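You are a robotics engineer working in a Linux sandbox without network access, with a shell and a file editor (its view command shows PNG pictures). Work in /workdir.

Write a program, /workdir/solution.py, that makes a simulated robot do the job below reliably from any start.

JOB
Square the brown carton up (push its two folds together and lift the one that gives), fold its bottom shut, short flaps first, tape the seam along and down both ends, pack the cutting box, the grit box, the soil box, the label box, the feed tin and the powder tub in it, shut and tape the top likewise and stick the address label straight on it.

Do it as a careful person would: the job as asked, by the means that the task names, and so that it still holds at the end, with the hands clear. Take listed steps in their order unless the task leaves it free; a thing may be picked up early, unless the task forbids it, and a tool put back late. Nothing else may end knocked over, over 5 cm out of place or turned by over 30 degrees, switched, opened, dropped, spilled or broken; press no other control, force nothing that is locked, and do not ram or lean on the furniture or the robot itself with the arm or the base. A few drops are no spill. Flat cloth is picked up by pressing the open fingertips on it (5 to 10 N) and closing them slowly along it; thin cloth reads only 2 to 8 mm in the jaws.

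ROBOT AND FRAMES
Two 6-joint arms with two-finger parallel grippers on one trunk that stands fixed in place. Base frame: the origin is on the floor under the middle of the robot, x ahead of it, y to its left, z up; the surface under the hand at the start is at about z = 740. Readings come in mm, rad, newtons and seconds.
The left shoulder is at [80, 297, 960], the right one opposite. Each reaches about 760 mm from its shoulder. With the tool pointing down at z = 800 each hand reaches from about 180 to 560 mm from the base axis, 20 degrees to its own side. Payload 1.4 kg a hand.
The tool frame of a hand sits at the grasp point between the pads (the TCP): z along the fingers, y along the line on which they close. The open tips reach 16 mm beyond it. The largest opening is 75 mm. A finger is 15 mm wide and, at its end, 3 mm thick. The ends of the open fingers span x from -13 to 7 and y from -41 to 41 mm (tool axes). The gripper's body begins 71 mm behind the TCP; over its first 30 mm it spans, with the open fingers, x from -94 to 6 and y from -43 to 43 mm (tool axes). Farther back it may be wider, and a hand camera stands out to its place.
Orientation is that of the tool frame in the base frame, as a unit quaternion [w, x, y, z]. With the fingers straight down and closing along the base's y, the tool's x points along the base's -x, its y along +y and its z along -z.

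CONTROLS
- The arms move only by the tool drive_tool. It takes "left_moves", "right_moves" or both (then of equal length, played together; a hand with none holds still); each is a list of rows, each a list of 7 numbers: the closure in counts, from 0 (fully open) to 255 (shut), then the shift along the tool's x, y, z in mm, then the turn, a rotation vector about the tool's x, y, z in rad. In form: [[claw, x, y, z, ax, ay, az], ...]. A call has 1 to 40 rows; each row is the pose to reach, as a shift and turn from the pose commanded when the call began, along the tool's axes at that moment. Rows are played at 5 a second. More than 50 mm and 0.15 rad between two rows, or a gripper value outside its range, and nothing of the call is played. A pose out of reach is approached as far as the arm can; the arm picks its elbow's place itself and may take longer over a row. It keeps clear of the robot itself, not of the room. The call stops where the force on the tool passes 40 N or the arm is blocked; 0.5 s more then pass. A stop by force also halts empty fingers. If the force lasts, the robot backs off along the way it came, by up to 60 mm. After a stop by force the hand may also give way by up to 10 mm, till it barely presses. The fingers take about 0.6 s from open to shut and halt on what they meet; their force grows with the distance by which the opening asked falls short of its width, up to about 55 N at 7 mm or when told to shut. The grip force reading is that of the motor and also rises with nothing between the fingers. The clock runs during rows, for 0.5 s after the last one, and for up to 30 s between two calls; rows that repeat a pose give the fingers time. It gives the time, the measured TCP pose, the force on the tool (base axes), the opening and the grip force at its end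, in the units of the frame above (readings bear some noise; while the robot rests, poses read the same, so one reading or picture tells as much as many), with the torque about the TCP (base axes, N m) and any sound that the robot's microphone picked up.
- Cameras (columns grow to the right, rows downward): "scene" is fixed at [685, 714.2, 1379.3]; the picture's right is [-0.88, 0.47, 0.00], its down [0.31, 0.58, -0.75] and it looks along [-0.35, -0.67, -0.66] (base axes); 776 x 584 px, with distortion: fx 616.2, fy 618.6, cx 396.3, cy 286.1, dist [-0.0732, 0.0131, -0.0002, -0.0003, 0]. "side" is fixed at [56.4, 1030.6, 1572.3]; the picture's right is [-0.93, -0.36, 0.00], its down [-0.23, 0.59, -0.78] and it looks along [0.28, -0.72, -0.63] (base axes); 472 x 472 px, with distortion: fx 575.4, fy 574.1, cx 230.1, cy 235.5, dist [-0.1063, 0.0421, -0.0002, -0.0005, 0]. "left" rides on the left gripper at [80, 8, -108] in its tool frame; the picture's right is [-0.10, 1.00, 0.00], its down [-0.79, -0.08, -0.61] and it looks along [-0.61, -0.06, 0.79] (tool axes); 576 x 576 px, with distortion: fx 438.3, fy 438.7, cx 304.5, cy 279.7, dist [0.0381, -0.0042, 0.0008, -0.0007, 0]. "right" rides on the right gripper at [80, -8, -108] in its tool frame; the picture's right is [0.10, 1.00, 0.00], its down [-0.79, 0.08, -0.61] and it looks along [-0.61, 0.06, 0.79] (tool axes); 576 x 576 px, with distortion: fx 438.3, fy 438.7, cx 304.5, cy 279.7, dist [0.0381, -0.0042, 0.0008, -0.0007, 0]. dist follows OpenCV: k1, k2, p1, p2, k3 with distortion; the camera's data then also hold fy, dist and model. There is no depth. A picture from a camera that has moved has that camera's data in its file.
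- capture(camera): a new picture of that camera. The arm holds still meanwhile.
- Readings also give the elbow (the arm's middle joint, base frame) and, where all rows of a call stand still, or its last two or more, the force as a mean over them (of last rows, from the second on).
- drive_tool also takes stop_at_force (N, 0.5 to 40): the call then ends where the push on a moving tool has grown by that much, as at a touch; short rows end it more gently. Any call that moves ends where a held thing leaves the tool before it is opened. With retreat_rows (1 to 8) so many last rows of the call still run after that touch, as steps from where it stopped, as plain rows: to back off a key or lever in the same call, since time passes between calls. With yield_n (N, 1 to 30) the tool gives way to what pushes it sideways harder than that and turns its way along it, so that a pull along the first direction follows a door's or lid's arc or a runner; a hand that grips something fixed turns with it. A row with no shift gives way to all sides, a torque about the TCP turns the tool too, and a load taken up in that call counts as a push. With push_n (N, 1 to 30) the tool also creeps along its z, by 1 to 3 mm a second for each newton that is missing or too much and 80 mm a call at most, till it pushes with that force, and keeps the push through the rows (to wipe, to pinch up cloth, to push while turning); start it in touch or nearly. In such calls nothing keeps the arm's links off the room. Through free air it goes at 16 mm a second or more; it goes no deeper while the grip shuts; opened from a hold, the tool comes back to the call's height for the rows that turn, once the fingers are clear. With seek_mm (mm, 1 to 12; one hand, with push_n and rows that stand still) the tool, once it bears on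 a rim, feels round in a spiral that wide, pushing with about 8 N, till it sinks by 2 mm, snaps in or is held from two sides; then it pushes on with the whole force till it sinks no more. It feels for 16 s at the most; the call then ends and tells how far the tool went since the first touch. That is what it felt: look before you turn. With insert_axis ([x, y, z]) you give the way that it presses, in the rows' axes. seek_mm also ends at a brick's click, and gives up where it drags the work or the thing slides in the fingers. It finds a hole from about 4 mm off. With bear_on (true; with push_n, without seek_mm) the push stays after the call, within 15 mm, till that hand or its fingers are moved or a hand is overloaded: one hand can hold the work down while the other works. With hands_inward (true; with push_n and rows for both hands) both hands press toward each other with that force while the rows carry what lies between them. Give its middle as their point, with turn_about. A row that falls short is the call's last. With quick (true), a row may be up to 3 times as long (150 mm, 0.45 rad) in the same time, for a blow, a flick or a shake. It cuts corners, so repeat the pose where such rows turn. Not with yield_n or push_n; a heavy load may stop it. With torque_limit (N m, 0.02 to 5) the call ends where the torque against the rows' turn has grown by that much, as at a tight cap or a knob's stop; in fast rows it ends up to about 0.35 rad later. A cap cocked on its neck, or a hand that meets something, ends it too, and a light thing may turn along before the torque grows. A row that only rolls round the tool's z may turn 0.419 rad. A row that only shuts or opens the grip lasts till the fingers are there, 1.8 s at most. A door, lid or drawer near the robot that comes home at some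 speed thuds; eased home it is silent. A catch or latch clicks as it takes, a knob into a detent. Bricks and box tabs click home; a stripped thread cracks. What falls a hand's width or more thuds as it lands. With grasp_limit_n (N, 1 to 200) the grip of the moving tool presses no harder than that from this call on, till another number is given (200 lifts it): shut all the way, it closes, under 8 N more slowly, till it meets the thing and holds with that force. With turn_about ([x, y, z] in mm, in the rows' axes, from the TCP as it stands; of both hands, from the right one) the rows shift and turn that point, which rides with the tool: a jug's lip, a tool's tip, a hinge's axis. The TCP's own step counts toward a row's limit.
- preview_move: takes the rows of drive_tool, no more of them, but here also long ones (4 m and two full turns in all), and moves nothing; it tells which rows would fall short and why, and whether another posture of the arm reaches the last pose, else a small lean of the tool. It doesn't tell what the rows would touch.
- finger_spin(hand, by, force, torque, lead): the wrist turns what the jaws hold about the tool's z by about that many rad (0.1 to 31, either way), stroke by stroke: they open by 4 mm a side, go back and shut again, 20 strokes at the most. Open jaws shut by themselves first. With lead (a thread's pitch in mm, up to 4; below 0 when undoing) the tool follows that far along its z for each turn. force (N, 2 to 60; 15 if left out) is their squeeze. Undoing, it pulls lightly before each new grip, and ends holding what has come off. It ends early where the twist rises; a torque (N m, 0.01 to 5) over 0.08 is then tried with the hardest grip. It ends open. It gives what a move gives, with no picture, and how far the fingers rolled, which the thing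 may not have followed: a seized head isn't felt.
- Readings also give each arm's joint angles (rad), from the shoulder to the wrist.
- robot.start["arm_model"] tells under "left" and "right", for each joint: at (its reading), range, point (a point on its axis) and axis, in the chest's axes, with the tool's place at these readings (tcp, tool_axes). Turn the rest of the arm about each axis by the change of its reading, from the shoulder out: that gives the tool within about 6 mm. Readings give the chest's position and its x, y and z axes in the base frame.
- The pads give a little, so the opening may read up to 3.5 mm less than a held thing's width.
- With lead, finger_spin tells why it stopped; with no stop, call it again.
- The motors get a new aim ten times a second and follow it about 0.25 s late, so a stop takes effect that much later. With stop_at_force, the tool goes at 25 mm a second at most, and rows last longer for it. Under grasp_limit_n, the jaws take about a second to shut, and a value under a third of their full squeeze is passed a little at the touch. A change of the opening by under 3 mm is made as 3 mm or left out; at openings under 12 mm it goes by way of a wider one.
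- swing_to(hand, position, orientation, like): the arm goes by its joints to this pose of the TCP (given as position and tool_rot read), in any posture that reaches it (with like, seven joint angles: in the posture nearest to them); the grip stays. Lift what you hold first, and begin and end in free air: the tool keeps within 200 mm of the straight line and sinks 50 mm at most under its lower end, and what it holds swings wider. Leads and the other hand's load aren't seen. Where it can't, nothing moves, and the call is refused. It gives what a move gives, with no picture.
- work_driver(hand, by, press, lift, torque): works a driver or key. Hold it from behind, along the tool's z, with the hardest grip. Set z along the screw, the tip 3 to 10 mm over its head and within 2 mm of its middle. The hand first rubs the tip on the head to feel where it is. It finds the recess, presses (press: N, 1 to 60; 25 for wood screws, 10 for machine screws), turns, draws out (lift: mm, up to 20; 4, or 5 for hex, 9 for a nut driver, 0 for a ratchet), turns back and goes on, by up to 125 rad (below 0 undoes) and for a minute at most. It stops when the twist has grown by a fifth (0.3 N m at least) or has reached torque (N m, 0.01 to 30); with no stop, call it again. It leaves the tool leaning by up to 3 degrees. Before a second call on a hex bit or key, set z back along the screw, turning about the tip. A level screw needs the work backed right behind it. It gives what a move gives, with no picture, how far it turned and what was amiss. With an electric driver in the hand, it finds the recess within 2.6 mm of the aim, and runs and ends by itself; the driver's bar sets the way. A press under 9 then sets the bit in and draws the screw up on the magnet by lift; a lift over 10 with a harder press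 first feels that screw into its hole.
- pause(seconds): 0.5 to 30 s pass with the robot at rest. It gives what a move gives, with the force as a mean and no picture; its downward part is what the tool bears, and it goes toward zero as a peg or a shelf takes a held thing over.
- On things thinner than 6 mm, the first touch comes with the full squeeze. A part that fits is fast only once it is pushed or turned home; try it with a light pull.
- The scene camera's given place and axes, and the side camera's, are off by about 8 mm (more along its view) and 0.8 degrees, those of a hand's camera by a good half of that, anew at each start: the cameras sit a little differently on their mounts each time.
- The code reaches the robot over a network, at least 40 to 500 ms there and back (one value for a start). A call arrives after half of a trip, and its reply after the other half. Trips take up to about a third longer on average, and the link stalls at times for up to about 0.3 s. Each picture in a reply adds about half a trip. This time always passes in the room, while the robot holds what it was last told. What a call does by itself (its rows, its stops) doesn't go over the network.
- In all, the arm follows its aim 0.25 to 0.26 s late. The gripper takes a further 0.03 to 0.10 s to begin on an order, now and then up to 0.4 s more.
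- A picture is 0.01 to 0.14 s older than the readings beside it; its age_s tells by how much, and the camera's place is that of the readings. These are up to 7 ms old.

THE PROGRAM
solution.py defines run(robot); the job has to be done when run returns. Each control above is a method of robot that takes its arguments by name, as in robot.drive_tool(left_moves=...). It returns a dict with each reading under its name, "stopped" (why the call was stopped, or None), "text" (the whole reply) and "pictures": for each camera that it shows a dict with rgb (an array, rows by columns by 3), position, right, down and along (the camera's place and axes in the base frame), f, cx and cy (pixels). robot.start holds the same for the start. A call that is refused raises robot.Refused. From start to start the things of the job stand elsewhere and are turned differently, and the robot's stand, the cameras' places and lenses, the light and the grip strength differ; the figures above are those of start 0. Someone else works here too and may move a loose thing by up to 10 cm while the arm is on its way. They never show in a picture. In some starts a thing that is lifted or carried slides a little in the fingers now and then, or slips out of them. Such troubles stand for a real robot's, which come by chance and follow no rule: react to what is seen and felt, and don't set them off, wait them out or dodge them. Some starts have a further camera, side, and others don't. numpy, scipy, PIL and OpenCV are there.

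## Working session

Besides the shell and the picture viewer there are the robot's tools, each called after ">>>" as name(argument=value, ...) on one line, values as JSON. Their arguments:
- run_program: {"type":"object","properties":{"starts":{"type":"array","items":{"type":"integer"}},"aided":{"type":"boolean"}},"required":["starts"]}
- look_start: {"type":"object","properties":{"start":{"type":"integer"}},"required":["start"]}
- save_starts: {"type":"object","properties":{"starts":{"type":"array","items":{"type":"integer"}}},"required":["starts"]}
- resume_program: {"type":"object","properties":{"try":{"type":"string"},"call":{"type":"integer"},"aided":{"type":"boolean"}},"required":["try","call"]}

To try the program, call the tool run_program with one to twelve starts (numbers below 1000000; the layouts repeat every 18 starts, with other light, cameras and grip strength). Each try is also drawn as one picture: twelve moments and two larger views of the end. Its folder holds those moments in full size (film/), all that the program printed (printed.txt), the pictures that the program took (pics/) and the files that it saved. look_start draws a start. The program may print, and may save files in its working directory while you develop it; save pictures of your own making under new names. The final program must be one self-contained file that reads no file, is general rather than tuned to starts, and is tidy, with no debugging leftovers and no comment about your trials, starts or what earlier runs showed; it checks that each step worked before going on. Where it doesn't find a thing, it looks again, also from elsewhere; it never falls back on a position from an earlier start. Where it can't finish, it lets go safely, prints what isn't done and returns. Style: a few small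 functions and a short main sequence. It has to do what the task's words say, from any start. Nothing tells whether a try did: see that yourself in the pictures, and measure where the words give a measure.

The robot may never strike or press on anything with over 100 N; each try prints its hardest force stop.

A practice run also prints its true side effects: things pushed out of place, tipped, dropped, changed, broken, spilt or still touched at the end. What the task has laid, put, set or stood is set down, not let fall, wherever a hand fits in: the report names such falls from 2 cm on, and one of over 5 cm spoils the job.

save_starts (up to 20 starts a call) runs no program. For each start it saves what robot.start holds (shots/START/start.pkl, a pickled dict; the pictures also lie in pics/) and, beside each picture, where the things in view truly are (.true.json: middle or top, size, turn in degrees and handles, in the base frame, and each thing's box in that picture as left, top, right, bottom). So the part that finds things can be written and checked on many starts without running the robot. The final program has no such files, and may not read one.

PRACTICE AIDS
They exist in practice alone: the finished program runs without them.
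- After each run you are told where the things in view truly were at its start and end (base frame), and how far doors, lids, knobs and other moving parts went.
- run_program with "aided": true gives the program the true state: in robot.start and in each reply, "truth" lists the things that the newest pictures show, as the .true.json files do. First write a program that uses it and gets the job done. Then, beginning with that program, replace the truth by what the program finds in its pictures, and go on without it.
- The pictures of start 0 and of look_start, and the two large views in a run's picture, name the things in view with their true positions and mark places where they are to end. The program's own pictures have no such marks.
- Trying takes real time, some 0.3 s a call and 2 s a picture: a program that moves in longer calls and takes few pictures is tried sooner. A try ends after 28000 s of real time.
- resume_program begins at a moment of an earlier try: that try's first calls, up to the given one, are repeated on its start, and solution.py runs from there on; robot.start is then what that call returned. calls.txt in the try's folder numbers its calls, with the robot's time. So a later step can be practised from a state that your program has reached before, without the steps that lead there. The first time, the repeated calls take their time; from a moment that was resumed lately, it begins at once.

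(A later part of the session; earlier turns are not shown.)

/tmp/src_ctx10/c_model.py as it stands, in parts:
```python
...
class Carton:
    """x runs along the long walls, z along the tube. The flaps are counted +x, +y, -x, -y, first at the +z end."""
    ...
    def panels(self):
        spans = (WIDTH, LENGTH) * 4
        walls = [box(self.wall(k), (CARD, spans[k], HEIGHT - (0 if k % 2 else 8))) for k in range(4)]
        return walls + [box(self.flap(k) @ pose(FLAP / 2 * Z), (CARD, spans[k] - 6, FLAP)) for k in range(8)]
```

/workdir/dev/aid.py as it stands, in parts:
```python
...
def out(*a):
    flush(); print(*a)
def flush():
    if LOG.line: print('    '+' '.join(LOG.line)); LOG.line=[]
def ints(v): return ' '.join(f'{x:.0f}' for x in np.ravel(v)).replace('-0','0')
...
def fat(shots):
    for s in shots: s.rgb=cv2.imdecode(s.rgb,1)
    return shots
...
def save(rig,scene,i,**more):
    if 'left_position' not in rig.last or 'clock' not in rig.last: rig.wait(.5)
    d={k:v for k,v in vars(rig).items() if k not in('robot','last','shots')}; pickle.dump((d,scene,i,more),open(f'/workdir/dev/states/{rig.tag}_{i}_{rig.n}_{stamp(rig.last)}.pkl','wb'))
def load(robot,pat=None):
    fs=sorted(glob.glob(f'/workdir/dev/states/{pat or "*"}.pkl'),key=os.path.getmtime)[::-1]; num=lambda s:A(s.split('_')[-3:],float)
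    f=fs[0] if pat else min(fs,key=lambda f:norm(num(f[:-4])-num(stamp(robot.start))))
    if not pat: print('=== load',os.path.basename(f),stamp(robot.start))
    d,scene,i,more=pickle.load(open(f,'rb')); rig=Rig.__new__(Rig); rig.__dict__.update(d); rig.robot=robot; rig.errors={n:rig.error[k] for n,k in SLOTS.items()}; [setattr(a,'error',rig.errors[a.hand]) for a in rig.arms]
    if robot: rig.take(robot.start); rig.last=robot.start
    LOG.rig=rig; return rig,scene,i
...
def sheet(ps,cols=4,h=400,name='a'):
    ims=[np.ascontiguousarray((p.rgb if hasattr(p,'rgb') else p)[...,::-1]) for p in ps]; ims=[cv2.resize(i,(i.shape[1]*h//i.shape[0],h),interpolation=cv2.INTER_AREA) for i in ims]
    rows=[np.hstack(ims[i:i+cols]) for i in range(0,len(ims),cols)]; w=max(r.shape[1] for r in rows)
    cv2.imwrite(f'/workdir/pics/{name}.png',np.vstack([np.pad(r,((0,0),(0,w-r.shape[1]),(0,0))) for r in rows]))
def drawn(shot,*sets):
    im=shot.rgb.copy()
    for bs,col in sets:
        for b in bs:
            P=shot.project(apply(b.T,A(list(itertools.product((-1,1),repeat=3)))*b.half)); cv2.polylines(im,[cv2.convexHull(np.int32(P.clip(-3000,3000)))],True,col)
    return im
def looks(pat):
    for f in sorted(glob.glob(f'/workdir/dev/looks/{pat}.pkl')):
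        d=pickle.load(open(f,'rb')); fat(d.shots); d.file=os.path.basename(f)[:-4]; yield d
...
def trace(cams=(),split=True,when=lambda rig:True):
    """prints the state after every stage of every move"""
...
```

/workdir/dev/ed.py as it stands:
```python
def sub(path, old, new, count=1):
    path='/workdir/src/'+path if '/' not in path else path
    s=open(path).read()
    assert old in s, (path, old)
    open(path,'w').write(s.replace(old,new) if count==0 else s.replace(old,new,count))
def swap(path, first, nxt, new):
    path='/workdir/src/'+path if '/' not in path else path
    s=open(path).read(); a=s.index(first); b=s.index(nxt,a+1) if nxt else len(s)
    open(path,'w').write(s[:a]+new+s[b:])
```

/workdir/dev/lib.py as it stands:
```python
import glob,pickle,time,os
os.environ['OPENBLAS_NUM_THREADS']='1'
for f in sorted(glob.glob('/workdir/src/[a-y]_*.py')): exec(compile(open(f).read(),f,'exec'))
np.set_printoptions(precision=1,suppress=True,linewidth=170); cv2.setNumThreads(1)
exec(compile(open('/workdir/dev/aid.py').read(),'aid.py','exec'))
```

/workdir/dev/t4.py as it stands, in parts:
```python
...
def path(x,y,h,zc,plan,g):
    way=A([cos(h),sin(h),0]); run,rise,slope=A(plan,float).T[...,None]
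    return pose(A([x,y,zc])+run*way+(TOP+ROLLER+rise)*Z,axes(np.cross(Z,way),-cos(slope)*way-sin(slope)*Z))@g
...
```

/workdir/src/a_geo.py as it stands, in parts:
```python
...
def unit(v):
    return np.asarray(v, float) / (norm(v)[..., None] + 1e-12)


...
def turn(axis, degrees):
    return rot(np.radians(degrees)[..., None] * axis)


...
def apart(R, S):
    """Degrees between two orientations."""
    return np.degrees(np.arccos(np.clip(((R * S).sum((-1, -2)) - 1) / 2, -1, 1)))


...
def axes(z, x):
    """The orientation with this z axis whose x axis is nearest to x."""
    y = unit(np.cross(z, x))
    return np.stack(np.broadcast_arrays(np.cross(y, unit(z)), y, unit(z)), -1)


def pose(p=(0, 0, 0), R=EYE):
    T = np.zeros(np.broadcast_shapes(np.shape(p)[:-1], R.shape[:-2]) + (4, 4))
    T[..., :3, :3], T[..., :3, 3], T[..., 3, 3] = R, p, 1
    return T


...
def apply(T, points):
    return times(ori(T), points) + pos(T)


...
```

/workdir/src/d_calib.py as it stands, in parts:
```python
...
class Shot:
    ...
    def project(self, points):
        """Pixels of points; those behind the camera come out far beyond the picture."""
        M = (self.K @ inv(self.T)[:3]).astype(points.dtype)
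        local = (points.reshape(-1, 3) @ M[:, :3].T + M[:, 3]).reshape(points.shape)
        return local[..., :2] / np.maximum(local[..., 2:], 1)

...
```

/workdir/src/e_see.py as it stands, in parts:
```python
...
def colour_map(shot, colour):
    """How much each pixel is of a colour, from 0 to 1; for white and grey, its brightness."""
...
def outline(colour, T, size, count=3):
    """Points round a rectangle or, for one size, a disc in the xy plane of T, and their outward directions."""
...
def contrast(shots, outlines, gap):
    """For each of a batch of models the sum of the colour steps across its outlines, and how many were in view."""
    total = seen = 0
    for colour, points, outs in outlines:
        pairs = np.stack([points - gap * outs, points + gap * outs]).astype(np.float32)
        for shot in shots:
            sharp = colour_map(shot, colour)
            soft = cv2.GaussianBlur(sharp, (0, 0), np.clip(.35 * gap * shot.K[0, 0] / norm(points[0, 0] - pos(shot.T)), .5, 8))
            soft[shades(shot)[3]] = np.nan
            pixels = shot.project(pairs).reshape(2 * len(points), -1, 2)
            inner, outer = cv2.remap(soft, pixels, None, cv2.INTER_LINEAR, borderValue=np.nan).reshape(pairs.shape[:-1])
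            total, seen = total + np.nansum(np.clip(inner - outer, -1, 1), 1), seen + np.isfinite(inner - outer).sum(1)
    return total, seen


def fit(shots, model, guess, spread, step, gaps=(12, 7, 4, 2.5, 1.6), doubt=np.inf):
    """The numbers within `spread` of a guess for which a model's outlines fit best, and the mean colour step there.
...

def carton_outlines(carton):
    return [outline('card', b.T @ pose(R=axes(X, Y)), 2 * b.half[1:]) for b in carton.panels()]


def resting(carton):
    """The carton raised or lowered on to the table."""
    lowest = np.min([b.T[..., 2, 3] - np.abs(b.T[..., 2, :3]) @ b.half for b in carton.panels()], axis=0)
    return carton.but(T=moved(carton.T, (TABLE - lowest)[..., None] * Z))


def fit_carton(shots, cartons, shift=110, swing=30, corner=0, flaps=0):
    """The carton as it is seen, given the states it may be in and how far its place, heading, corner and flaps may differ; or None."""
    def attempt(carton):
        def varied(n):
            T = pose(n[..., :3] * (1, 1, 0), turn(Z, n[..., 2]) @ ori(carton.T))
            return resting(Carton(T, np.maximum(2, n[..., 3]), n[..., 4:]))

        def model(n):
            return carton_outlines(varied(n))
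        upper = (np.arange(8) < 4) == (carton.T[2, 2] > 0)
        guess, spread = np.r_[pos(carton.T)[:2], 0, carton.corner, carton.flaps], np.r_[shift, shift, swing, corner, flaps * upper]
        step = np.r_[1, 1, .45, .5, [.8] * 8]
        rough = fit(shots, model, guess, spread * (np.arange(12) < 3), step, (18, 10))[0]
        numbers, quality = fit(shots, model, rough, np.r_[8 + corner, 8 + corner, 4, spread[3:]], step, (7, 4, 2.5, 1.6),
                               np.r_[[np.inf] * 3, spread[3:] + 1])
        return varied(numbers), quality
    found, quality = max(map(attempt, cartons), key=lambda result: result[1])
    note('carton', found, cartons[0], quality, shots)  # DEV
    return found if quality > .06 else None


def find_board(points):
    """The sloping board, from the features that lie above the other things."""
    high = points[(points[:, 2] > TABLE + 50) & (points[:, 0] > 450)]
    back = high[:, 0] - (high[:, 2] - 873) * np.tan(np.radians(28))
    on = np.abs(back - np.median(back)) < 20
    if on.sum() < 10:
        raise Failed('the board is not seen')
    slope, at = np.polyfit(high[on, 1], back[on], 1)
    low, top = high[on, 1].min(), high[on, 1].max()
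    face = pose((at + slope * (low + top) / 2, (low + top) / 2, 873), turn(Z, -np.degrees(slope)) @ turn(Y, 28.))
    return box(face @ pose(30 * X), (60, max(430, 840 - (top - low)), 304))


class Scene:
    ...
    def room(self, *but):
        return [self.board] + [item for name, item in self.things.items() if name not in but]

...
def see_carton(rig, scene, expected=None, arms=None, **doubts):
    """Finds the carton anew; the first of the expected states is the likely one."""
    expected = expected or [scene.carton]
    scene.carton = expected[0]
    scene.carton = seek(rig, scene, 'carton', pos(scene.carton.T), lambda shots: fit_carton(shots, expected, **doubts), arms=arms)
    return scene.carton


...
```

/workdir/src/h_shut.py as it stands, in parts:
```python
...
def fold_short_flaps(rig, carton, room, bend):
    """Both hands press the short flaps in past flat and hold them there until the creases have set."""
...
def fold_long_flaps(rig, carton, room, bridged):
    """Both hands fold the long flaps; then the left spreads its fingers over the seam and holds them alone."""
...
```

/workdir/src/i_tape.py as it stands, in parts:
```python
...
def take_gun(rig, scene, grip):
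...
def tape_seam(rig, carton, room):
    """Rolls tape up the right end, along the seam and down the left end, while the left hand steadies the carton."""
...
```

```bash
cd /workdir; cat dev/log*.txt | cut -c1-330
```

```text
  c55 at 377 -102 h97 k2 | guess 53 -13 0 r7 | seen 0 0 0 r0 k0 q17/26
=== 03-515 cams ['scene', 'side'] y725 worst 1 near 257
0 make_room @56
    gun:0(0)
1 square_up @72
  c78 at 375 -103 h97 k2 | guess 1 1 -1 r0 | seen 0 -1 -1 r0 k0 q14/4
  c87 at 374 -131 h95 k2 | guess 1 -3 -1 r2 | seen 0 -1 -1 r0 k0 q13/4
    [ahead 2 1] [ahead 34 0] [ahead 62 6] [ahead 88 0] [ahead 100 0]
  c113 at 372 -139 h102 k88 f[0 0 0 0 0 0 0 0] | guess 2 1 0 r8 | seen 0 0 0 r0 k-1 q11/4
2 stand_on_end @114
    pinch:45
  c137 at 424 -76 h138 k89 f[1 1 18 1 0 0 0 0] | guess -12 16 0 r0 | seen 0 0 0 r0 k0 f[-1 0 -13 2] q14/4
3 shut_bottom @138
    tip:5 tip:5
  c158 at 416 -64 h139 k88 f[98 -2 97 -2 0 0 0 0] | guess 7 -13 0 r0 | seen 0 -1 0 r0 k1 f[16 -3 -2 2] q13/4
  c175 at 422 -70 h139 k92 f[94 90 92 90 0 0 0 0] | guess -6 5 0 r1 | seen 3 -1 0 r0 k-4 f[-4 0 -2 0] q8/3
    <186 rip> <187 rip> <191 rip> <192 rip> <197 rip> <198 rip> <203 rip> <204 rip> <206 rip> <209 snap>
  c220 at 322 3 h130 k88 f[94 90 90 90 0 0 0 0] | guess 103 -74 0 r10 | seen 34 7 0 r23 k1 f[-2 -1 -4 0] q4/4
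    <221 left hand out of reach, approached as far as the arm can: row 36 (row 36: the arm would meet the robot's body;[([-0.0, -1.0, 1.0], '-95 7 98 71 57 88')]>
  c227 at 322 3 h130 k88 f[94 90 90 90 0 0 0 0] | guess 103 -74 0 r10 | seen 35 8 0 r25 k1 f[0 3 -6 0] q4/8
  c233 at 322 3 h130 k88 f[94 90 90 90 0 0 0 0] | guess 103 -74 0 r10 | seen 35 8 0 r24 k1 f[-5 2 -4 0] q4/12
FAILED 233 Failed('the carton is not seen')
  end @233 sim 479 real 488 cpu 45 mem 459
  c55 at 326 -170 h90 k2 | guess 104 55 0 r0 | seen 0 0 0 r0 k0 q16/26
=== 02-4418 cams ['scene', 'side'] y-686 worst 2 near 192
0 make_room @56
    gun:0(0) [tape gu 58 e6 3 1 q42/1] [tape gu 71 e5 3 1 q23/3]
1 square_up @72
  c78 at 324 -171 h90 k2 | guess 2 1 -1 r0 | seen -1 -1 -1 r0 k0 q10/4
    [ahead 2 1] [ahead 34 -1] [ahead 62 6] [ahead 88 0] [ahead 100 0]
  c104 at 325 -144 h89 k88 f[0 0 0 0 0 0 0 0] | guess -1 6 0 r1 | seen 1 -2 0 r1 k-1 q8/4
2 stand_on_end @105
    pinch:41
  c127 at 403 -77 h138 k89 f[1 0 17 1 0 0 0 0] | guess -11 17 0 r0 | seen 2 0 0 r0 k-1 f[-1 -1 -24 0] q10/4
3 shut_bottom @128
    tip:5 tip:4 tip:5
  c148 at 396 -66 h138 k88 f[95 -2 89 -2 0 0 0 0] | guess 8 -11 0 r0 | seen 3 -2 0 r0 k1 f[4 0 0 2] q9/4
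  c164 at 401 -74 h140 k92 f[95 90 92 90 0 0 0 0] | guess -1 5 0 r2 | seen 7 -5 0 r2 k-4 f[-5 0 -2 0] q7/3
    <176 rip> <177 rip> <178 rip> <181 rip> <182 rip> <187 rip> <188 rip> <191 rip> <192 rip, snap> <194 rip> <196 rip> <199 snap>
  c211 at 310 -11 h131 k88 f[95 90 90 90 0 0 0 0] | guess 97 -68 0 r11 | seen 34 10 0 r23 k1 f[-5 5 -2 0] q3/4
  c217 at 310 -11 h131 k88 f[95 90 90 90 0 0 0 0] | guess 97 -68 0 r11 | seen 36 4 0 r26 k1 f[-11 8 -10 -1] q3/8
  c223 at 310 -11 h131 k88 f[95 90 90 90 0 0 0 0] | guess 97 -68 0 r11 | seen 24 0 0 r22 k1 f[-7 1 4 3] q3/12
FAILED 223 Failed('the carton is not seen')
  end @223 sim 454 real 452 cpu 43 mem 461
  c55 at 403 -123 h65 k2 | guess 27 8 0 r25 | seen 0 0 0 r0 k0 q16/26
=== 05-1048 cams ['scene', 'side'] y-574 worst 3 near 283
0 make_room @56
    gun:1(1) [tape gu 72 e2 1 1 q19/3] feedl>:6 [feed ti 75 e2 -3 0 q29/1]
1 square_up @90
  c96 at 402 -124 h65 k2 | guess 1 1 -1 r0 | seen 0 -1 -1 r0 k0 q11/4
  c105 at 397 -150 h72 k2 | guess 5 4 -1 r8 | seen 0 0 -1 r0 k0 q12/4
  c114 at 397 -150 h72 k2 | guess 0 0 -1 r8 | seen 0 1 -1 r0 k0 q11/4
  c123 at 397 -150 h72 k2 | guess 0 1 -1 r8 | seen 1 1 -1 r0 k0 q11/4
    tip:27 [ahead 2 2] [ahead 34 3] [ahead 62 8] [ahead 88 3] [ahead 100 2]
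  c151 at 395 -140 h71 k88 f[0 0 0 0 0 0 0 0] | guess 8 6 0 r1 | seen -1 -3 0 r1 k1 q10/4
2 stand_on_end @152
  c175 at 416 -72 h138 k86 f[1 1 11 1 0 0 0 0] | guess -4 12 0 r0 | seen 2 0 0 r1 k1 f[-4 0 -16 1] q10/4
3 shut_bottom @176
    tip:6 tip:4 tip:6
  c196 at 412 -68 h140 k88 f[98 -2 98 -1 0 0 0 0] | guess 6 -4 0 r3 | seen 1 0 0 r1 k0 f[0 -2 -2 0] q11/4
  c212 at 415 -74 h141 k92 f[93 90 93 90 0 0 0 0] | guess -2 5 0 r1 | seen -4 -8 0 r5 k-4 f[-3 0 -3 0] q9/3
    <224 rip> <225 rip> <229 rip> <230 rip> <234 rip, rip> <235 rip> <236 rip> <240 rip> <241 rip> <245 snap>
  c257 at 415 -67 h144 k92 f[93 90 93 90 0 0 0 0] | guess -4 -16 0 r2 | seen 6 -5 0 r0 k-4 f[-7 0 -6 -9] q9/4
4 turn_upright @258
    tip:9
  c278 at 409 -59 h138 k92 f[90 90 90 90 0 1 0 1] | guess 3 -1 13 r0 | seen -6 -4 13 r4 k-4 f[5 6 2 0] q7/4
5 pack @279
  c302 at 409 -59 h138 k92 f[90 90 90 90 0 1 0 1] | guess -6 -4 13 r4 | seen -7 -3 13 r4 k-4 f[2 2 1 1] q7/4
    label:7
  c326 at 405 -55 h139 k92 f[90 90 90 90 0 1 -2 1] | guess -4 -6 13 r4 | seen -7 -2 13 r4 k-4 f[1 6 6 1] q7/4
  c351 at 405 -55 h139 k92 f[90 90 90 90 0 1 -2 1] | guess -7 -2 13 r4 | seen -6 -4 13 r4 k-4 f[3 4 6 0] q7/4
    soill:26 [soil bo 354 e-5 0 0 q40/1]
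  c376 at 402 -60 h138 k92 f[90 90 90 90 0 0 -1 1] | guess -3 0 13 r3 | seen -8 -1 13 r5 k-4 f[0 4 4 -4] q7/4
    cuttl:32
  c399 at 398 -58 h137 k92 f[90 90 90 90 0 -1 -2 1] | guess -4 -3 13 r4 | seen -7 -2 13 r3 k-4 f[2 6 3 1] q6/4
  c405 at 398 -58 h137 k92 f[90 90 90 90 0 -1 -2 1] | guess -4 -3 13 r4 | seen -9 -3 13 r5 k-4 f[5 10 1 -12] q5/8
  c411 at 398 -58 h137 k92 f[90 90 90 90 0 -1 -2 1] | guess -4 -3 13 r4 | seen -8 -8 13 r5 k-4 f[8 8 4 1] q4/12
FAILED 411 Failed('the carton is not seen')
  end @411 sim 794 real 710 cpu 60 mem 467
  c55 at 436 -139 h97 k2 | guess -6 25 0 r7 | seen 0 0 0 r0 k0 q17/26
=== 04-2274 cams ['scene', 'side'] y-630 worst 4 near 316
0 make_room @56
    gun:1(3) [tape gu 58 e7 2 1 q35/1] [tape gu 71 e4 3 1 q21/3] gritl>:4 [grit bo 74 e1 -3 0 q45/1]
1 square_up @86
  c92 at 434 -140 h97 k2 | guess 1 0 -1 r0 | seen 1 -1 -1 r0 k0 q13/4
    tip:5 [ahead 2 3] [ahead 34 1] [ahead 62 3] [ahead 88 2] [ahead 100 0]
  c121 at 433 -134 h96 k88 f[0 0 0 0 0 0 0 0] | guess 2 -3 0 r1 | seen 2 -1 0 r1 k1 q10/4
2 stand_on_end @122
  c145 at 429 -69 h139 k87 f[1 0 16 1 0 0 0 0] | guess -7 9 0 r1 | seen 2 0 0 r0 k0 f[-2 -1 -20 0] q13/4
3 shut_bottom @146
    tip:11 tip:11
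  c166 at 425 -59 h140 k88 f[98 -1 98 -2 0 0 0 0] | guess 7 -10 0 r1 | seen 2 -1 0 r1 k0 f[2 -1 -2 1] q13/4
  c182 at 437 -64 h142 k92 f[96 90 93 90 0 0 0 0] | guess -10 5 0 r2 | seen 5 3 0 r3 k-4 f[-6 0 -3 0] q8/3
    <195 rip> <196 rip> <200 rip> <201 rip> <205 rip, rip> <206 rip> <207 rip> <211 rip> <212 rip> <216 snap>
  c228 at 435 -67 h142 k92 f[95 90 91 90 0 0 0 0] | guess 7 6 0 r3 | seen 5 1 0 r4 k-4 f[-8 -3 -10 -12] q9/4
4 turn_upright @229
    tip:12 <230 left hand out of reach, approached as far as the arm can: row 20 (row 20: the arm would meet the robot's body;[([0.0, 1.0, 2.0], '-57 3 145 -26 21 -23')]> <233 left hand out of reach, approached as far as the arm can: row 1 (row 1: the arm would meet the robot's body; s[([-0.0, -0.0, 2.0], '-57 4 146 -28 21 -23')
  c252 at 411 47 h162 k92 f[93 90 90 90 0 1 0 2] | guess 11 -107 -20 r93 | seen -18 -48 -20 r90 k-4 f[7 -8 14 13] q6/4
5 pack @253
    tip:26
  c269 at 458 -26 h133 k92 f[93 90 90 90 2 1 2 2] | guess -36 -34 -20 r90 | seen -36 -38 -20 r90 k-4 f[6 -8 13 13] q4/4
  c275 at 458 -27 h133 k92 f[93 90 90 90 2 1 2 2] | guess -36 -33 -20 r90 | seen -34 -31 -20 r90 k-4 f[6 -8 13 13] q5/8
  c281 at 458 -26 h133 k92 f[93 90 90 90 2 1 2 2] | guess -36 -34 -20 r90 | seen -34 -31 -20 r90 k-4 f[6 -8 13 13] q5/12
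FAILED 281 Failed('the carton is not seen')
  end @281 sim 529 real 512 cpu 46 mem 461
```

View /workdir/runs/094_start3/film.png

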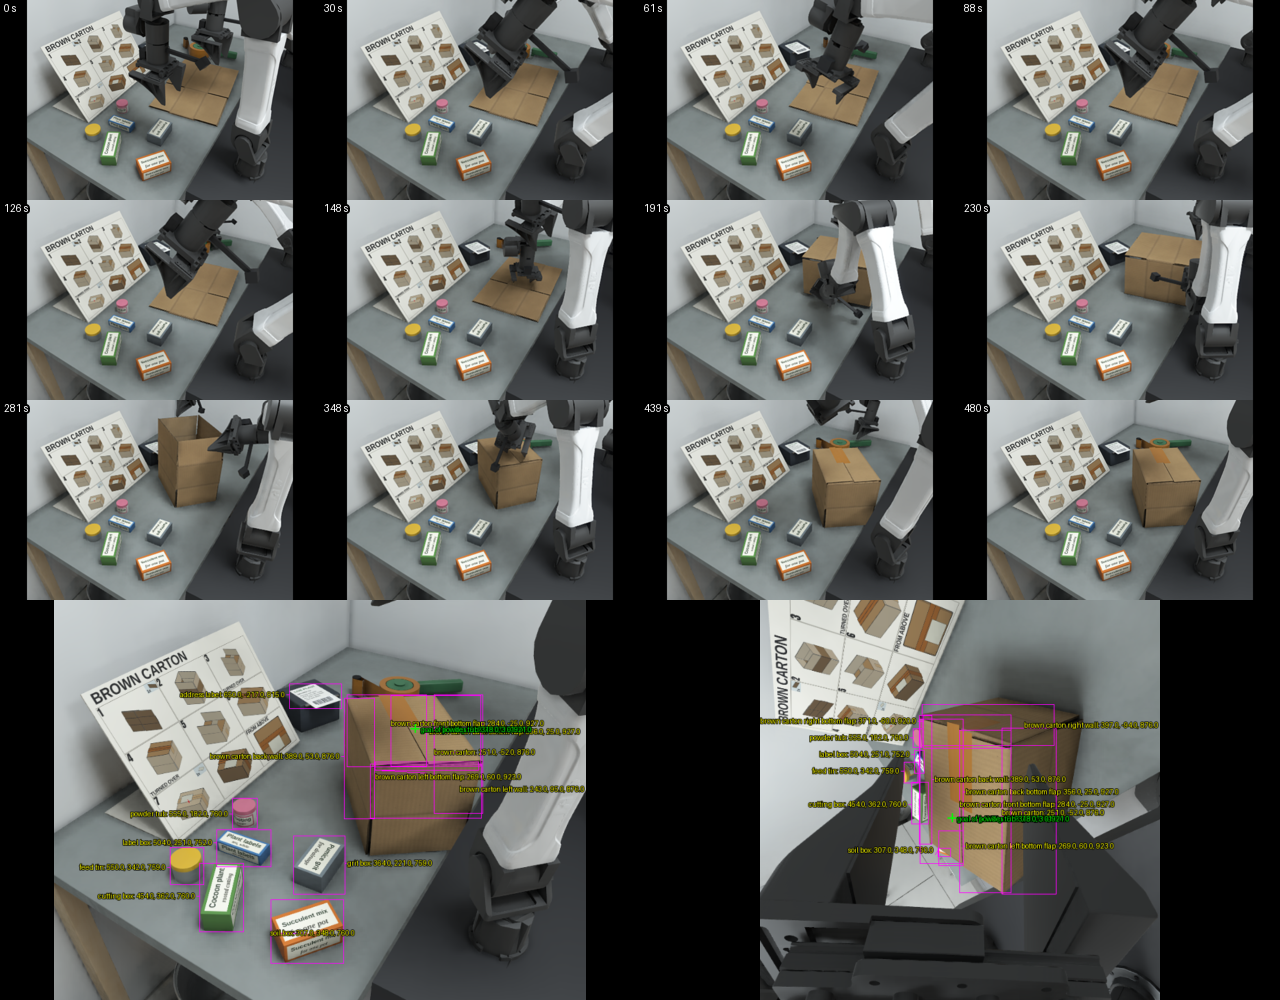

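```bash
cd /workdir; ls dev/states; sed -n 175,215p runs/094_start3/calls.txt | cut -c1-150 | head -5
```

```text
00-6850_0_56_108.70_243.2_242.8.pkl
00-6850_1_74_130.40_242.8_243.1.pkl
00-6850_2_126_233.40_266.4_229.9.pkl
00-6850_3_150_282.40_274.6_241.2.pkl
01-5940_0_56_112.10_243.1_244.2.pkl
01-5940_1_107_190.20_560.6_247.8.pkl
01-5940_1_123_223.20_254.9_216.7.pkl
02-4418_0_56_110.50_244.2_242.7.pkl
02-4418_1_72_131.30_243.6_241.3.pkl
02-4418_2_105_197.40_209.5_199.8.pkl
02-4418_3_128_247.70_225.3_220.2.pkl
03-515_0_56_111.20_244.1_243.2.pkl
03-515_1_72_132.90_243.5_240.8.pkl
03-515_2_114_217.20_254.4_255.0.pkl
03-515_3_138_267.10_284.6_250.5.pkl
04-2274_0_56_105.00_243.5_244.0.pkl
04-2274_1_86_146.60_398.4_245.2.pkl
04-2274_2_122_211.20_315.3_277.5.pkl
04-2274_3_146_259.50_250.1_261.5.pkl
04-2274_4_229_435.90_312.2_281.3.pkl
04-2274_5_253_480.10_262.2_267.1.pkl
05-1048_0_56_109.20_242.7_243.1.pkl
05-1048_1_90_159.60_624.6_244.9.pkl
05-1048_2_152_291.50_284.7_243.0.pkl
05-1048_3_176_339.90_235.8_247.6.pkl
05-1048_4_258_517.80_291.4_246.0.pkl
05-1048_5_279_562.80_247.1_243.6.pkl
175 349.2 s capture
176 358.9 s drive_tool
177 359.7 s drive_tool
178 359.9 s capture
179 361.2 s drive_tool
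```

```bash
cd /workdir; cat > dev/exp.py <<'E'
from lib import *
def run(robot):
    rig,scene,i=load(robot)
    carton = fold_short_flaps(rig, scene.carton, scene.room(), 150)
    carton = see_carton(rig, scene, [carton], shift=60, corner=4, flaps=20)
    carton = fold_long_flaps(rig, carton, scene.room(), bool(scene.packed))
    carton = see_carton(rig, scene, [carton], [rig.right], shift=40)
    take_gun(rig, scene, TAPING_GRIP)
    save(rig,scene,3); out('@',rig.n)
    trace(['scene','side'],when=lambda r:True)
    tape_seam(rig, carton, scene.room(GUN))
    flush(); sheet(rig.shots[12:36],cols=6,h=250)
E
rm -f dev/log* pics/a.png
```

```text
(no output)
```

>>> resume_program(try="094_start3", call=138, aided=true)

```text
start 3: the program ran to its end; ended at 451 s after 172 calls; force stops 0; side effects: pk gun is still touched; picture: runs/095_start3/film.png
truly, at the start (base frame, mm): brown carton middle [363.0, -22.0, 742.0], turned -83.0 degrees; cutting box middle [454.0, 362.0, 760.0], turned -60.0 degrees; brown carton inside top [318.0, -27.0, 828.0], turned -83.0 degrees; grit box middle [364.0, 221.0, 759.0], turned 94.0 degrees; soil box middle [307.0, 348.0, 760.0], turned -125.0 degrees; label box middle [504.0, 251.0, 752.0], turned -174.0 degrees; feed tin middle [550.0, 342.0, 759.0], turned 15.0 degrees; powder tub middle [555.0, 182.0, 760.0], turned -164.0 degrees; address label middle [650.0, -217.0, 815.0], turned -112.0 degrees; brown carton left bottom flap middle [269.0, 2.0, 749.0], turned to 0.0 degrees (shut 90.0, open 0.0); brown carton front bottom flap middle [269.0, -33.0, 742.0], turned to 0.0 degrees (shut 90.0, open 0.0); brown carton left wall middle [358.0, 13.0, 749.0], turned to 2.0 degrees (shut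 90.0, open 0.0); brown carton back bottom flap middle [290.0, -202.0, 752.0], turned to 0.0 degrees (shut 90.0, open 0.0); brown carton left top flap middle [448.0, 24.0, 749.0], turned to 0.0 degrees (shut 90.0, open 0.0); brown carton front top flap middle [456.0, -11.0, 742.0], turned to 0.0 degrees (shut 90.0, open 0.0); brown carton back wall middle [383.0, -191.0, 752.0], turned to 178.0 degrees (shut 90.0, open 0.0)
truly, at the end (base frame, mm): brown carton middle [245.0, -52.0, 876.0], turned -46.0 degrees; cutting box middle [454.0, 362.0, 760.0], turned -60.0 degrees; brown carton inside top [307.0, 9.0, 921.0], turned -46.0 degrees; grit box middle [364.0, 221.0, 759.0], turned 94.0 degrees; soil box middle [307.0, 348.0, 760.0], turned -125.0 degrees; label box middle [504.0, 251.0, 752.0], turned -174.0 degrees; feed tin middle [550.0, 342.0, 759.0], turned 15.0 degrees; powder tub middle [555.0, 182.0, 760.0], turned -164.0 degrees; address label middle [650.0, -217.0, 815.0], turned -112.0 degrees; green tape gun middle [285.0, 33.0, 1147.0], turned -29.0 degrees; brown carton back bottom flap middle [343.0, 34.0, 927.0], turned to 90.3 degrees (shut 90.0, open 0.0); brown carton back wall middle [375.0, 64.0, 876.0], turned to 92.3 degrees (shut 90.0, open 0.0); brown carton right bottom flap middle [366.0, -49.0, 920.0], turned to 94.6 degrees (shut 90.0, open 0.0); brown carton right wall middle [394.0, -81.0, 876.0], turned to 87.7 degrees (shut 90.0, open 0.0); brown carton front bottom flap middle [276.0, -22.0, 927.0], turned to 90.3 degrees (shut 90.0, open 0.0); brown carton back top flap middle [374.0, 64.0, 783.0], turned to 0.2 degrees (shut 90.0, open 0.0)
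truly, parts that move: brown carton left bottom flap turns from 90 (shut) to 0 (open) degrees: 0 at the start, 0 to 148.7 on the way, 90 at the end; brown carton front bottom flap turns from 90 (shut) to 0 (open) degrees: 0 at the start, -1.9 to 90.4 on the way, 90.3 at the end; brown carton left wall turns from 90 (shut) to 0 (open) degrees: 2 at the start, 2 to 135 on the way, 87.7 at the end; brown carton back bottom flap turns from 90 (shut) to 0 (open) degrees: 0 at the start, -0.6 to 90.3 on the way, 90.3 at the end; brown carton left top flap turns from 90 (shut) to 0 (open) degrees: 0 at the start, 0 to 0 on the way, 0 at the end; brown carton front top flap turns from 90 (shut) to 0 (open) degrees: 0 at the start, 0 to 0.7 on the way, 0.7 at the end; brown carton back wall turns from 90 (shut) to 0 (open) degrees: 178 at the start, 45 to 178 on the way, 92.3 at the end; brown carton back top flap turns from 90 (shut) to 0 (open) degrees: 0 at the start, 0 to 0.8 on the way, 0.2 at the end
```

```bash
cd /workdir; cat dev/log*.txt | cut -c1-230
```

```text
=== load 03-515_3_138_267.10_284.6_250.5.pkl 267.10_284.4_250.1
    tip:5 tip:5
  c158 at 415 -63 h139 k88 f[95 -1 89 -2 0 0 0 0] | guess 8 -14 0 r0 | seen -1 -1 0 r0 k1 f[-2 -2 6 3] q13/4
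  c174 at 422 -68 h139 k92 f[95 90 92 90 0 0 0 0] | guess -8 4 0 r0 | seen 7 7 0 r7 k-4 f[-5 0 -2 0] q6/3
@ 182
422 -68 876 h139 k92 f[95 90 92 90] [189] r 544 -138 885 e1 1 1 r0 F4 0 -4 w22
    <190 rip>
420 -62 876 h142 k92 f[95 90 92 90] [194] r 537 -135 884 e-4 3 1 r1 F7 -4 -6 w22
    <195 rip>
420 -58 876 h143 k92 f[95 90 92 90] [199] r 534 -134 913 e-7 4 -3 r2 F4 -3 -7 w22
420 -58 876 h143 k92 f[95 90 92 90] [204] r 548 -142 918 e3 -2 1 r1 F2 0 -4 w22
420 -58 876 h143 k92 f[95 90 92 90] [209] r 547 -139 948 e3 1 2 r1 F1 0 -6 w22
420 -58 876 h143 k92 f[95 90 92 90] [214] r 525 -125 947 e2 0 3 r0 F4 -1 -3 w22
    <215 rip>
420 -58 876 h143 k92 f[95 90 92 90] [219] r 528 -138 931 e5 -13 -10 r3 F1 -1 0 w22
    <220 rip>
373 -42 876 h136 k92 f[95 90 92 90] [224] r 471 -134 913 e9 -50 -28 r9 F5 -3 -4 w22
337 -14 877 h139 k92 f[95 90 91 90] [229] l 373 -38 938 e-2 -2 3 r1 F0 0 0 w68
335 -13 876 h139 k92 f[95 90 90 90] [234] l 371 -36 950 e-5 -1 -4 r1 F-1 1 -2 w68
332 -12 876 h139 k92 f[95 90 90 90] [240] l 426 1 933 e0 -1 2 r1 F8 -3 4 w0
332 -12 876 h139 k92 f[95 90 90 90] [245] l 426 0 932 e-1 -2 0 r1 F4 -1 18 w0
325 -6 876 h139 k88 f[95 90 90 90] [250] r 415 -103 926 e10 -59 -15 r10 F4 -5 -1 w22
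    <251 rip>
311 9 876 h134 k88 f[95 90 90 90] [255] r 372 -53 944 e9 -36 3 r7 F0 -2 1 w22
    <256 rip>
311 9 876 h134 k88 f[95 90 90 90] [260] r 340 -5 944 e5 -8 4 r2 F1 -3 1 w22
311 9 876 h134 k88 f[95 90 90 90] [265] r 337 1 948 e1 -2 3 r1 F1 -1 -8 w22
311 9 876 h134 k88 f[95 90 90 90] [270] r 314 19 948 e1 1 3 r0 F1 -3 -5 w22
    <271 rip>
311 9 876 h134 k88 f[95 90 90 90] [275] r 322 25 945 e9 7 30 r4 F0 0 2 w22
    <276 snap>
311 9 876 h134 k88 f[95 90 90 90] [280] r 343 -35 943 e26 -50 29 r11 F0 1 -3 w22
    <281 rip>
311 9 876 h134 k88 f[95 90 90 90] [285] r 354 -39 942 e36 -54 58 r15 F-1 1 6 w22
    <286 rip>
311 9 876 h134 k88 f[95 90 90 90] [290] r 333 9 943 e26 -13 59 r9 F1 -1 6 w22
311 9 876 h134 k88 f[95 90 90 90] [295] l 413 7 933 e-13 6 2 r3 F4 -2 4 w0
311 9 876 h134 k88 f[95 90 90 90] [300] l 461 52 962 e1 1 0 r0 F-6 2 -2 w0
    <301 rip>
312 9 876 h134 k88 f[95 90 90 90] [305] r 322 46 946 e21 19 45 r8 F-1 0 -3 w22
312 9 876 h134 k88 f[95 90 90 90] [310] r 304 33 1006 e3 7 6 r2 F-1 -3 -6 w22
```

```bash
cd /workdir; ls dev/looks | grep carton | tr '\n' ' ' | sed 's/_carton.pkl//g'; cat > dev/t16.py <<'E'
from lib import *
import sys
ims=[]
for pat in sys.argv[1:]:
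  for d in looks(pat+'_carton'):
    for s in d.shots[:4]:
        ims.append(drawn(s,(d.found.panels(),(255,0,0)))); 
        ims.append(np.uint8(np.repeat(255*colour_map(s,'card')[...,None],3,2)))
sheet(ims,cols=6,h=260)
E
cd dev; python3 t16.py '03-515_0174' '05-1048_0212' '05-1048_0399'
```

```text
00-6850_0080 00-6850_0089 00-6850_0113 00-6850_0125 00-6850_0149 00-6850_0169 00-6850_0193 00-6850_0197 00-6850_0201 01-5940_0113 01-5940_0122 01-5940_0145 01-5940_0151 01-5940_0157 01-5940_0203 02-4418_0078 02-4418_0104 02-4418_0127 02-4418_0148 02-4418_0164 02-4418_0211 02-4418_0217 02-4418_0223 03-515_0078 03-515_0087 03-515_0113 03-515_0137 03-515_0158 03-515_0174 03-515_0175 03-515_0220 03-515_0227 03-515_0233 04-2274_0092 04-2274_0121 04-2274_0145 04-2274_0166 04-2274_0182 04-2274_0228 04-2274_0252 04-2274_0269 04-2274_0275 04-2274_0281 05-1048_0096 05-1048_0105 05-1048_0114 05-1048_0123 05-1048_0151 05-1048_0175 05-1048_0196 05-1048_0212 05-1048_0257 05-1048_0278 05-1048_0302 05-1048_0326 05-1048_0351 05-1048_0376 05-1048_0399 05-1048_0405 05-1048_0411 
```

View /workdir/pics/a.png

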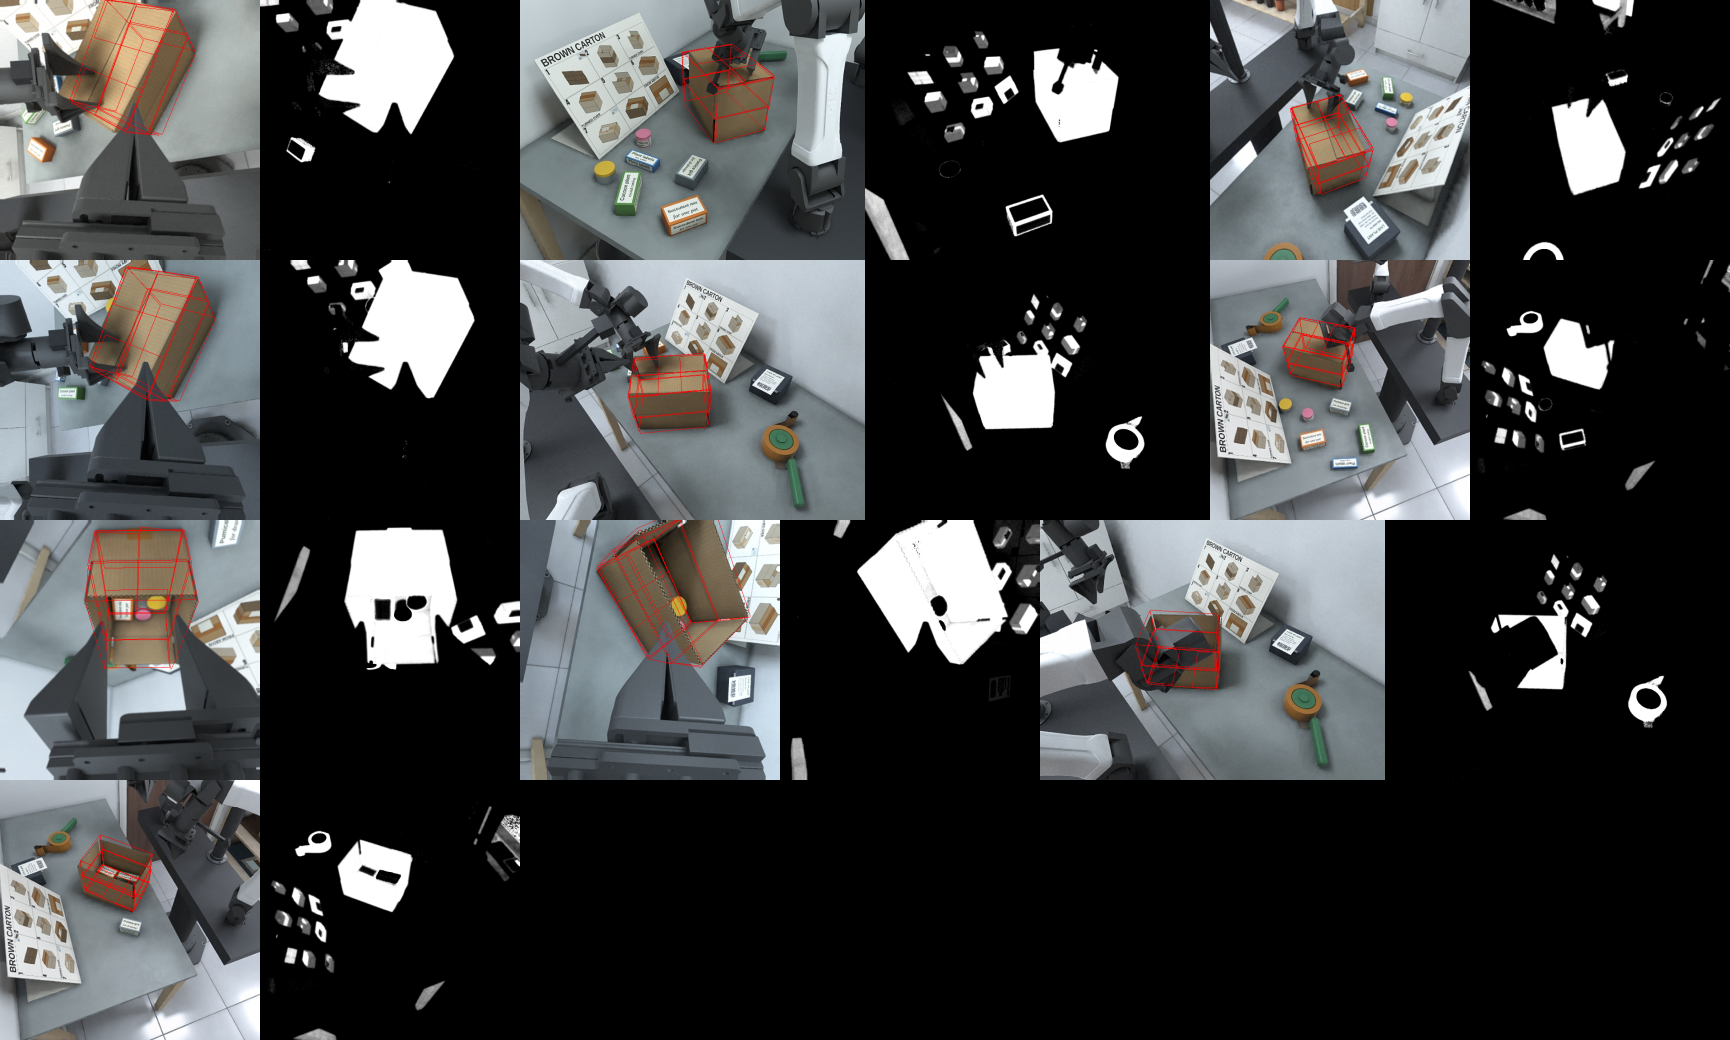

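```bash
cd /workdir; cp -r src /tmp/src_ctx11; python3 - <<'E'
import sys; sys.path.insert(0,'dev')
from ed import *
sub('e_see.py','''    for colour, points, outs in outlines:
        pairs = np.stack([points - gap * outs, points + gap * outs]).astype(np.float32)
        for shot in shots:
''','''    for colour, points, outs, *only in outlines:
        pairs = np.stack([points - gap * outs, points + gap * outs]).astype(np.float32)
        for shot in only or shots:
''')
swap('e_see.py','def carton_outlines','def resting','''def carton_edges(carton):
    """Points on the edges of the carton's panels, and their outward directions."""
    parts = [outline('card', b.T @ pose(R=axes(X, Y)), 2 * b.half[1:], 4)[1:] for b in carton.panels()]
    return [np.concatenate(part, -2) for part in zip(*parts)]


def border(shot, carton):
    """Which of the carton's edge points lie on its border in a picture, and the directions straight across the border there."""
    points, outs = carton_edges(carton)
    normals, covered = np.repeat([b.T[:3, 0] for b in carton.panels()], 16, 0), np.zeros(shot.rgb.shape[:2], np.uint8)
    across = unit(np.cross(np.cross(normals, outs), points - pos(shot.T)))
    across *= np.sign((across * outs).sum(1, keepdims=True))
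    for b in carton.panels():
        corners = shot.project(apply(b.T, A(list(itertools.product((-1, 1), repeat=3))) * b.half))
        cv2.fillConvexPoly(covered, cv2.convexHull(np.int32(corners.clip(-5000, 5000))), 1)
    free = ndimage.map_coordinates(covered, shot.project(points + 5 * across).T[::-1], order=0) == 0
    return free, across[free], np.abs((across * normals).sum(1, keepdims=True))[free] * across[free] * CARD / 2


''')
swap('e_see.py','def fit_carton','def find_board','''def fit_carton(shots, cartons, shift=110, swing=30, corner=5, flaps=0):
    """The carton as it is seen, given the states it may be in and how far its place, heading, corner and flaps may differ; or None."""
    def attempt(carton):
        def varied(n):
            T = pose(n[..., :3] * (1, 1, 0), turn(Z, n[..., 2]) @ ori(carton.T))
            return resting(Carton(T, np.maximum(2, n[..., 3]), n[..., 4:]))

        def model(n):
            points = carton_edges(varied(n))[0]
            return [('card', points[:, free] + skin, across, shot) for shot, (free, across, skin) in zip(shots, borders)]
        upper = (np.arange(8) < 4) == (carton.T[2, 2] > 0)
        numbers, shape = np.r_[pos(carton.T)[:2], 0, carton.corner, carton.flaps], np.r_[corner * (carton.corner > 2), flaps * upper]
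        for spread, gaps in ((np.r_[shift, shift, swing, 0 * shape], (18, 10)), (np.r_[8 + corner, 8 + corner, 5, shape], (9, 6)),
                             (np.r_[2, 2, 1, shape / 4], (4, 2.5, 1.6))):
            borders = [border(shot, varied(numbers)) for shot in shots]
            numbers, quality = fit(shots, model, numbers, spread, np.r_[1, 1, .45, .5, [.8] * 8], gaps, np.r_[[np.inf] * 3, shape + 1])
        return varied(numbers), quality
    found, quality = max(map(attempt, cartons), key=lambda result: result[1])
    note('carton', found, cartons[0], quality, shots)  # DEV
    return found if quality > .06 else None


''')
E
cat > dev/t17.py <<'E'
from lib import *
import sys
k,n=int(sys.argv[1]),int(sys.argv[2]); pat=sys.argv[3] if len(sys.argv)>3 else '*'
Q=[]
def note(kind,*a): Q.append(a[2])
for f in sorted(glob.glob(f'/workdir/dev/looks/{pat}_carton.pkl'))[k::n]:
    d=pickle.load(open(f,'rb')); fat(d.shots)
    if len(d.shots)>4: continue
    t=d.true; g=d.guess; t0=time.process_time()
    if abs(g.T[2,2])>.5:
        low=slice(4,8) if g.T[2,2]>0 else slice(0,4); g.flaps[low]=np.round(g.flaps[low]/90)*90
    shut=(t.flaps[:4]>85).all() and g.T[2,2]>0
    c=fit_carton(d.shots,[g],shift=130,flaps=0 if shut or abs(g.T[2,2])<.5 else 20,corner=5 if abs(g.T[2,2])>.5 else 15)
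    up=slice(0,4) if g.T[2,2]>0 else slice(4,8)
    print(os.path.basename(f)[:-11],f'k{t.corner:.0f} old {ints(pos(d.found.T)-pos(t.T))} r{apart(ori(d.found.T),ori(t.T)):.0f} q{100*d.quality:.0f} | new',c and f'{ints(pos(c.T)-pos(t.T))} r{apart(ori(c.T),ori(t.T)):.1f} k{c.corner-t.corner:.0f} f[{ints((c.flaps-t.flaps)[up])}]',f'q{100*Q[-1]:.0f} t{time.process_time()-t0:.1f}')
E
cd dev; (python3 t17.py 0 2 > /tmp/a0 & python3 t17.py 1 2 > /tmp/a1; wait); sort /tmp/a0 /tmp/a1
```

```text
Traceback (most recent call last):
  File "/workdir/dev/t17.py", line 15, in <module>
    print(os.path.basename(f)[:-11],f'k{t.corner:.0f} old {ints(pos(d.found.T)-pos(t.T))} r{apart(ori(d.found.T),ori(t.T)):.0f} q{100*d.quality:.0f} | new',c and f'{ints(pos(c.T)-pos(t.T))} r{apart(ori(c.T),ori(t.T)):.1f} k{c.corner-t.corner:.0f} f[{ints((c.flaps-t.flaps)[up])}]',f'q{100*Q[-1]:.0f} t{time.process_time()-t0:.1f}')
                                                                                                                                                                                                                                                                                                 ~^^^^
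IndexError: list index out of range
Traceback (most recent call last):
  File "/workdir/dev/t17.py", line 15, in <module>
    print(os.path.basename(f)[:-11],f'k{t.corner:.0f} old {ints(pos(d.found.T)-pos(t.T))} r{apart(ori(d.found.T),ori(t.T)):.0f} q{100*d.quality:.0f} | new',c and f'{ints(pos(c.T)-pos(t.T))} r{apart(ori(c.T),ori(t.T)):.1f} k{c.corner-t.corner:.0f} f[{ints((c.flaps-t.flaps)[up])}]',f'q{100*Q[-1]:.0f} t{time.process_time()-t0:.1f}')
                                                                                                                                                                                                                                                                                                 ~^^^^
IndexError: list index out of range
```

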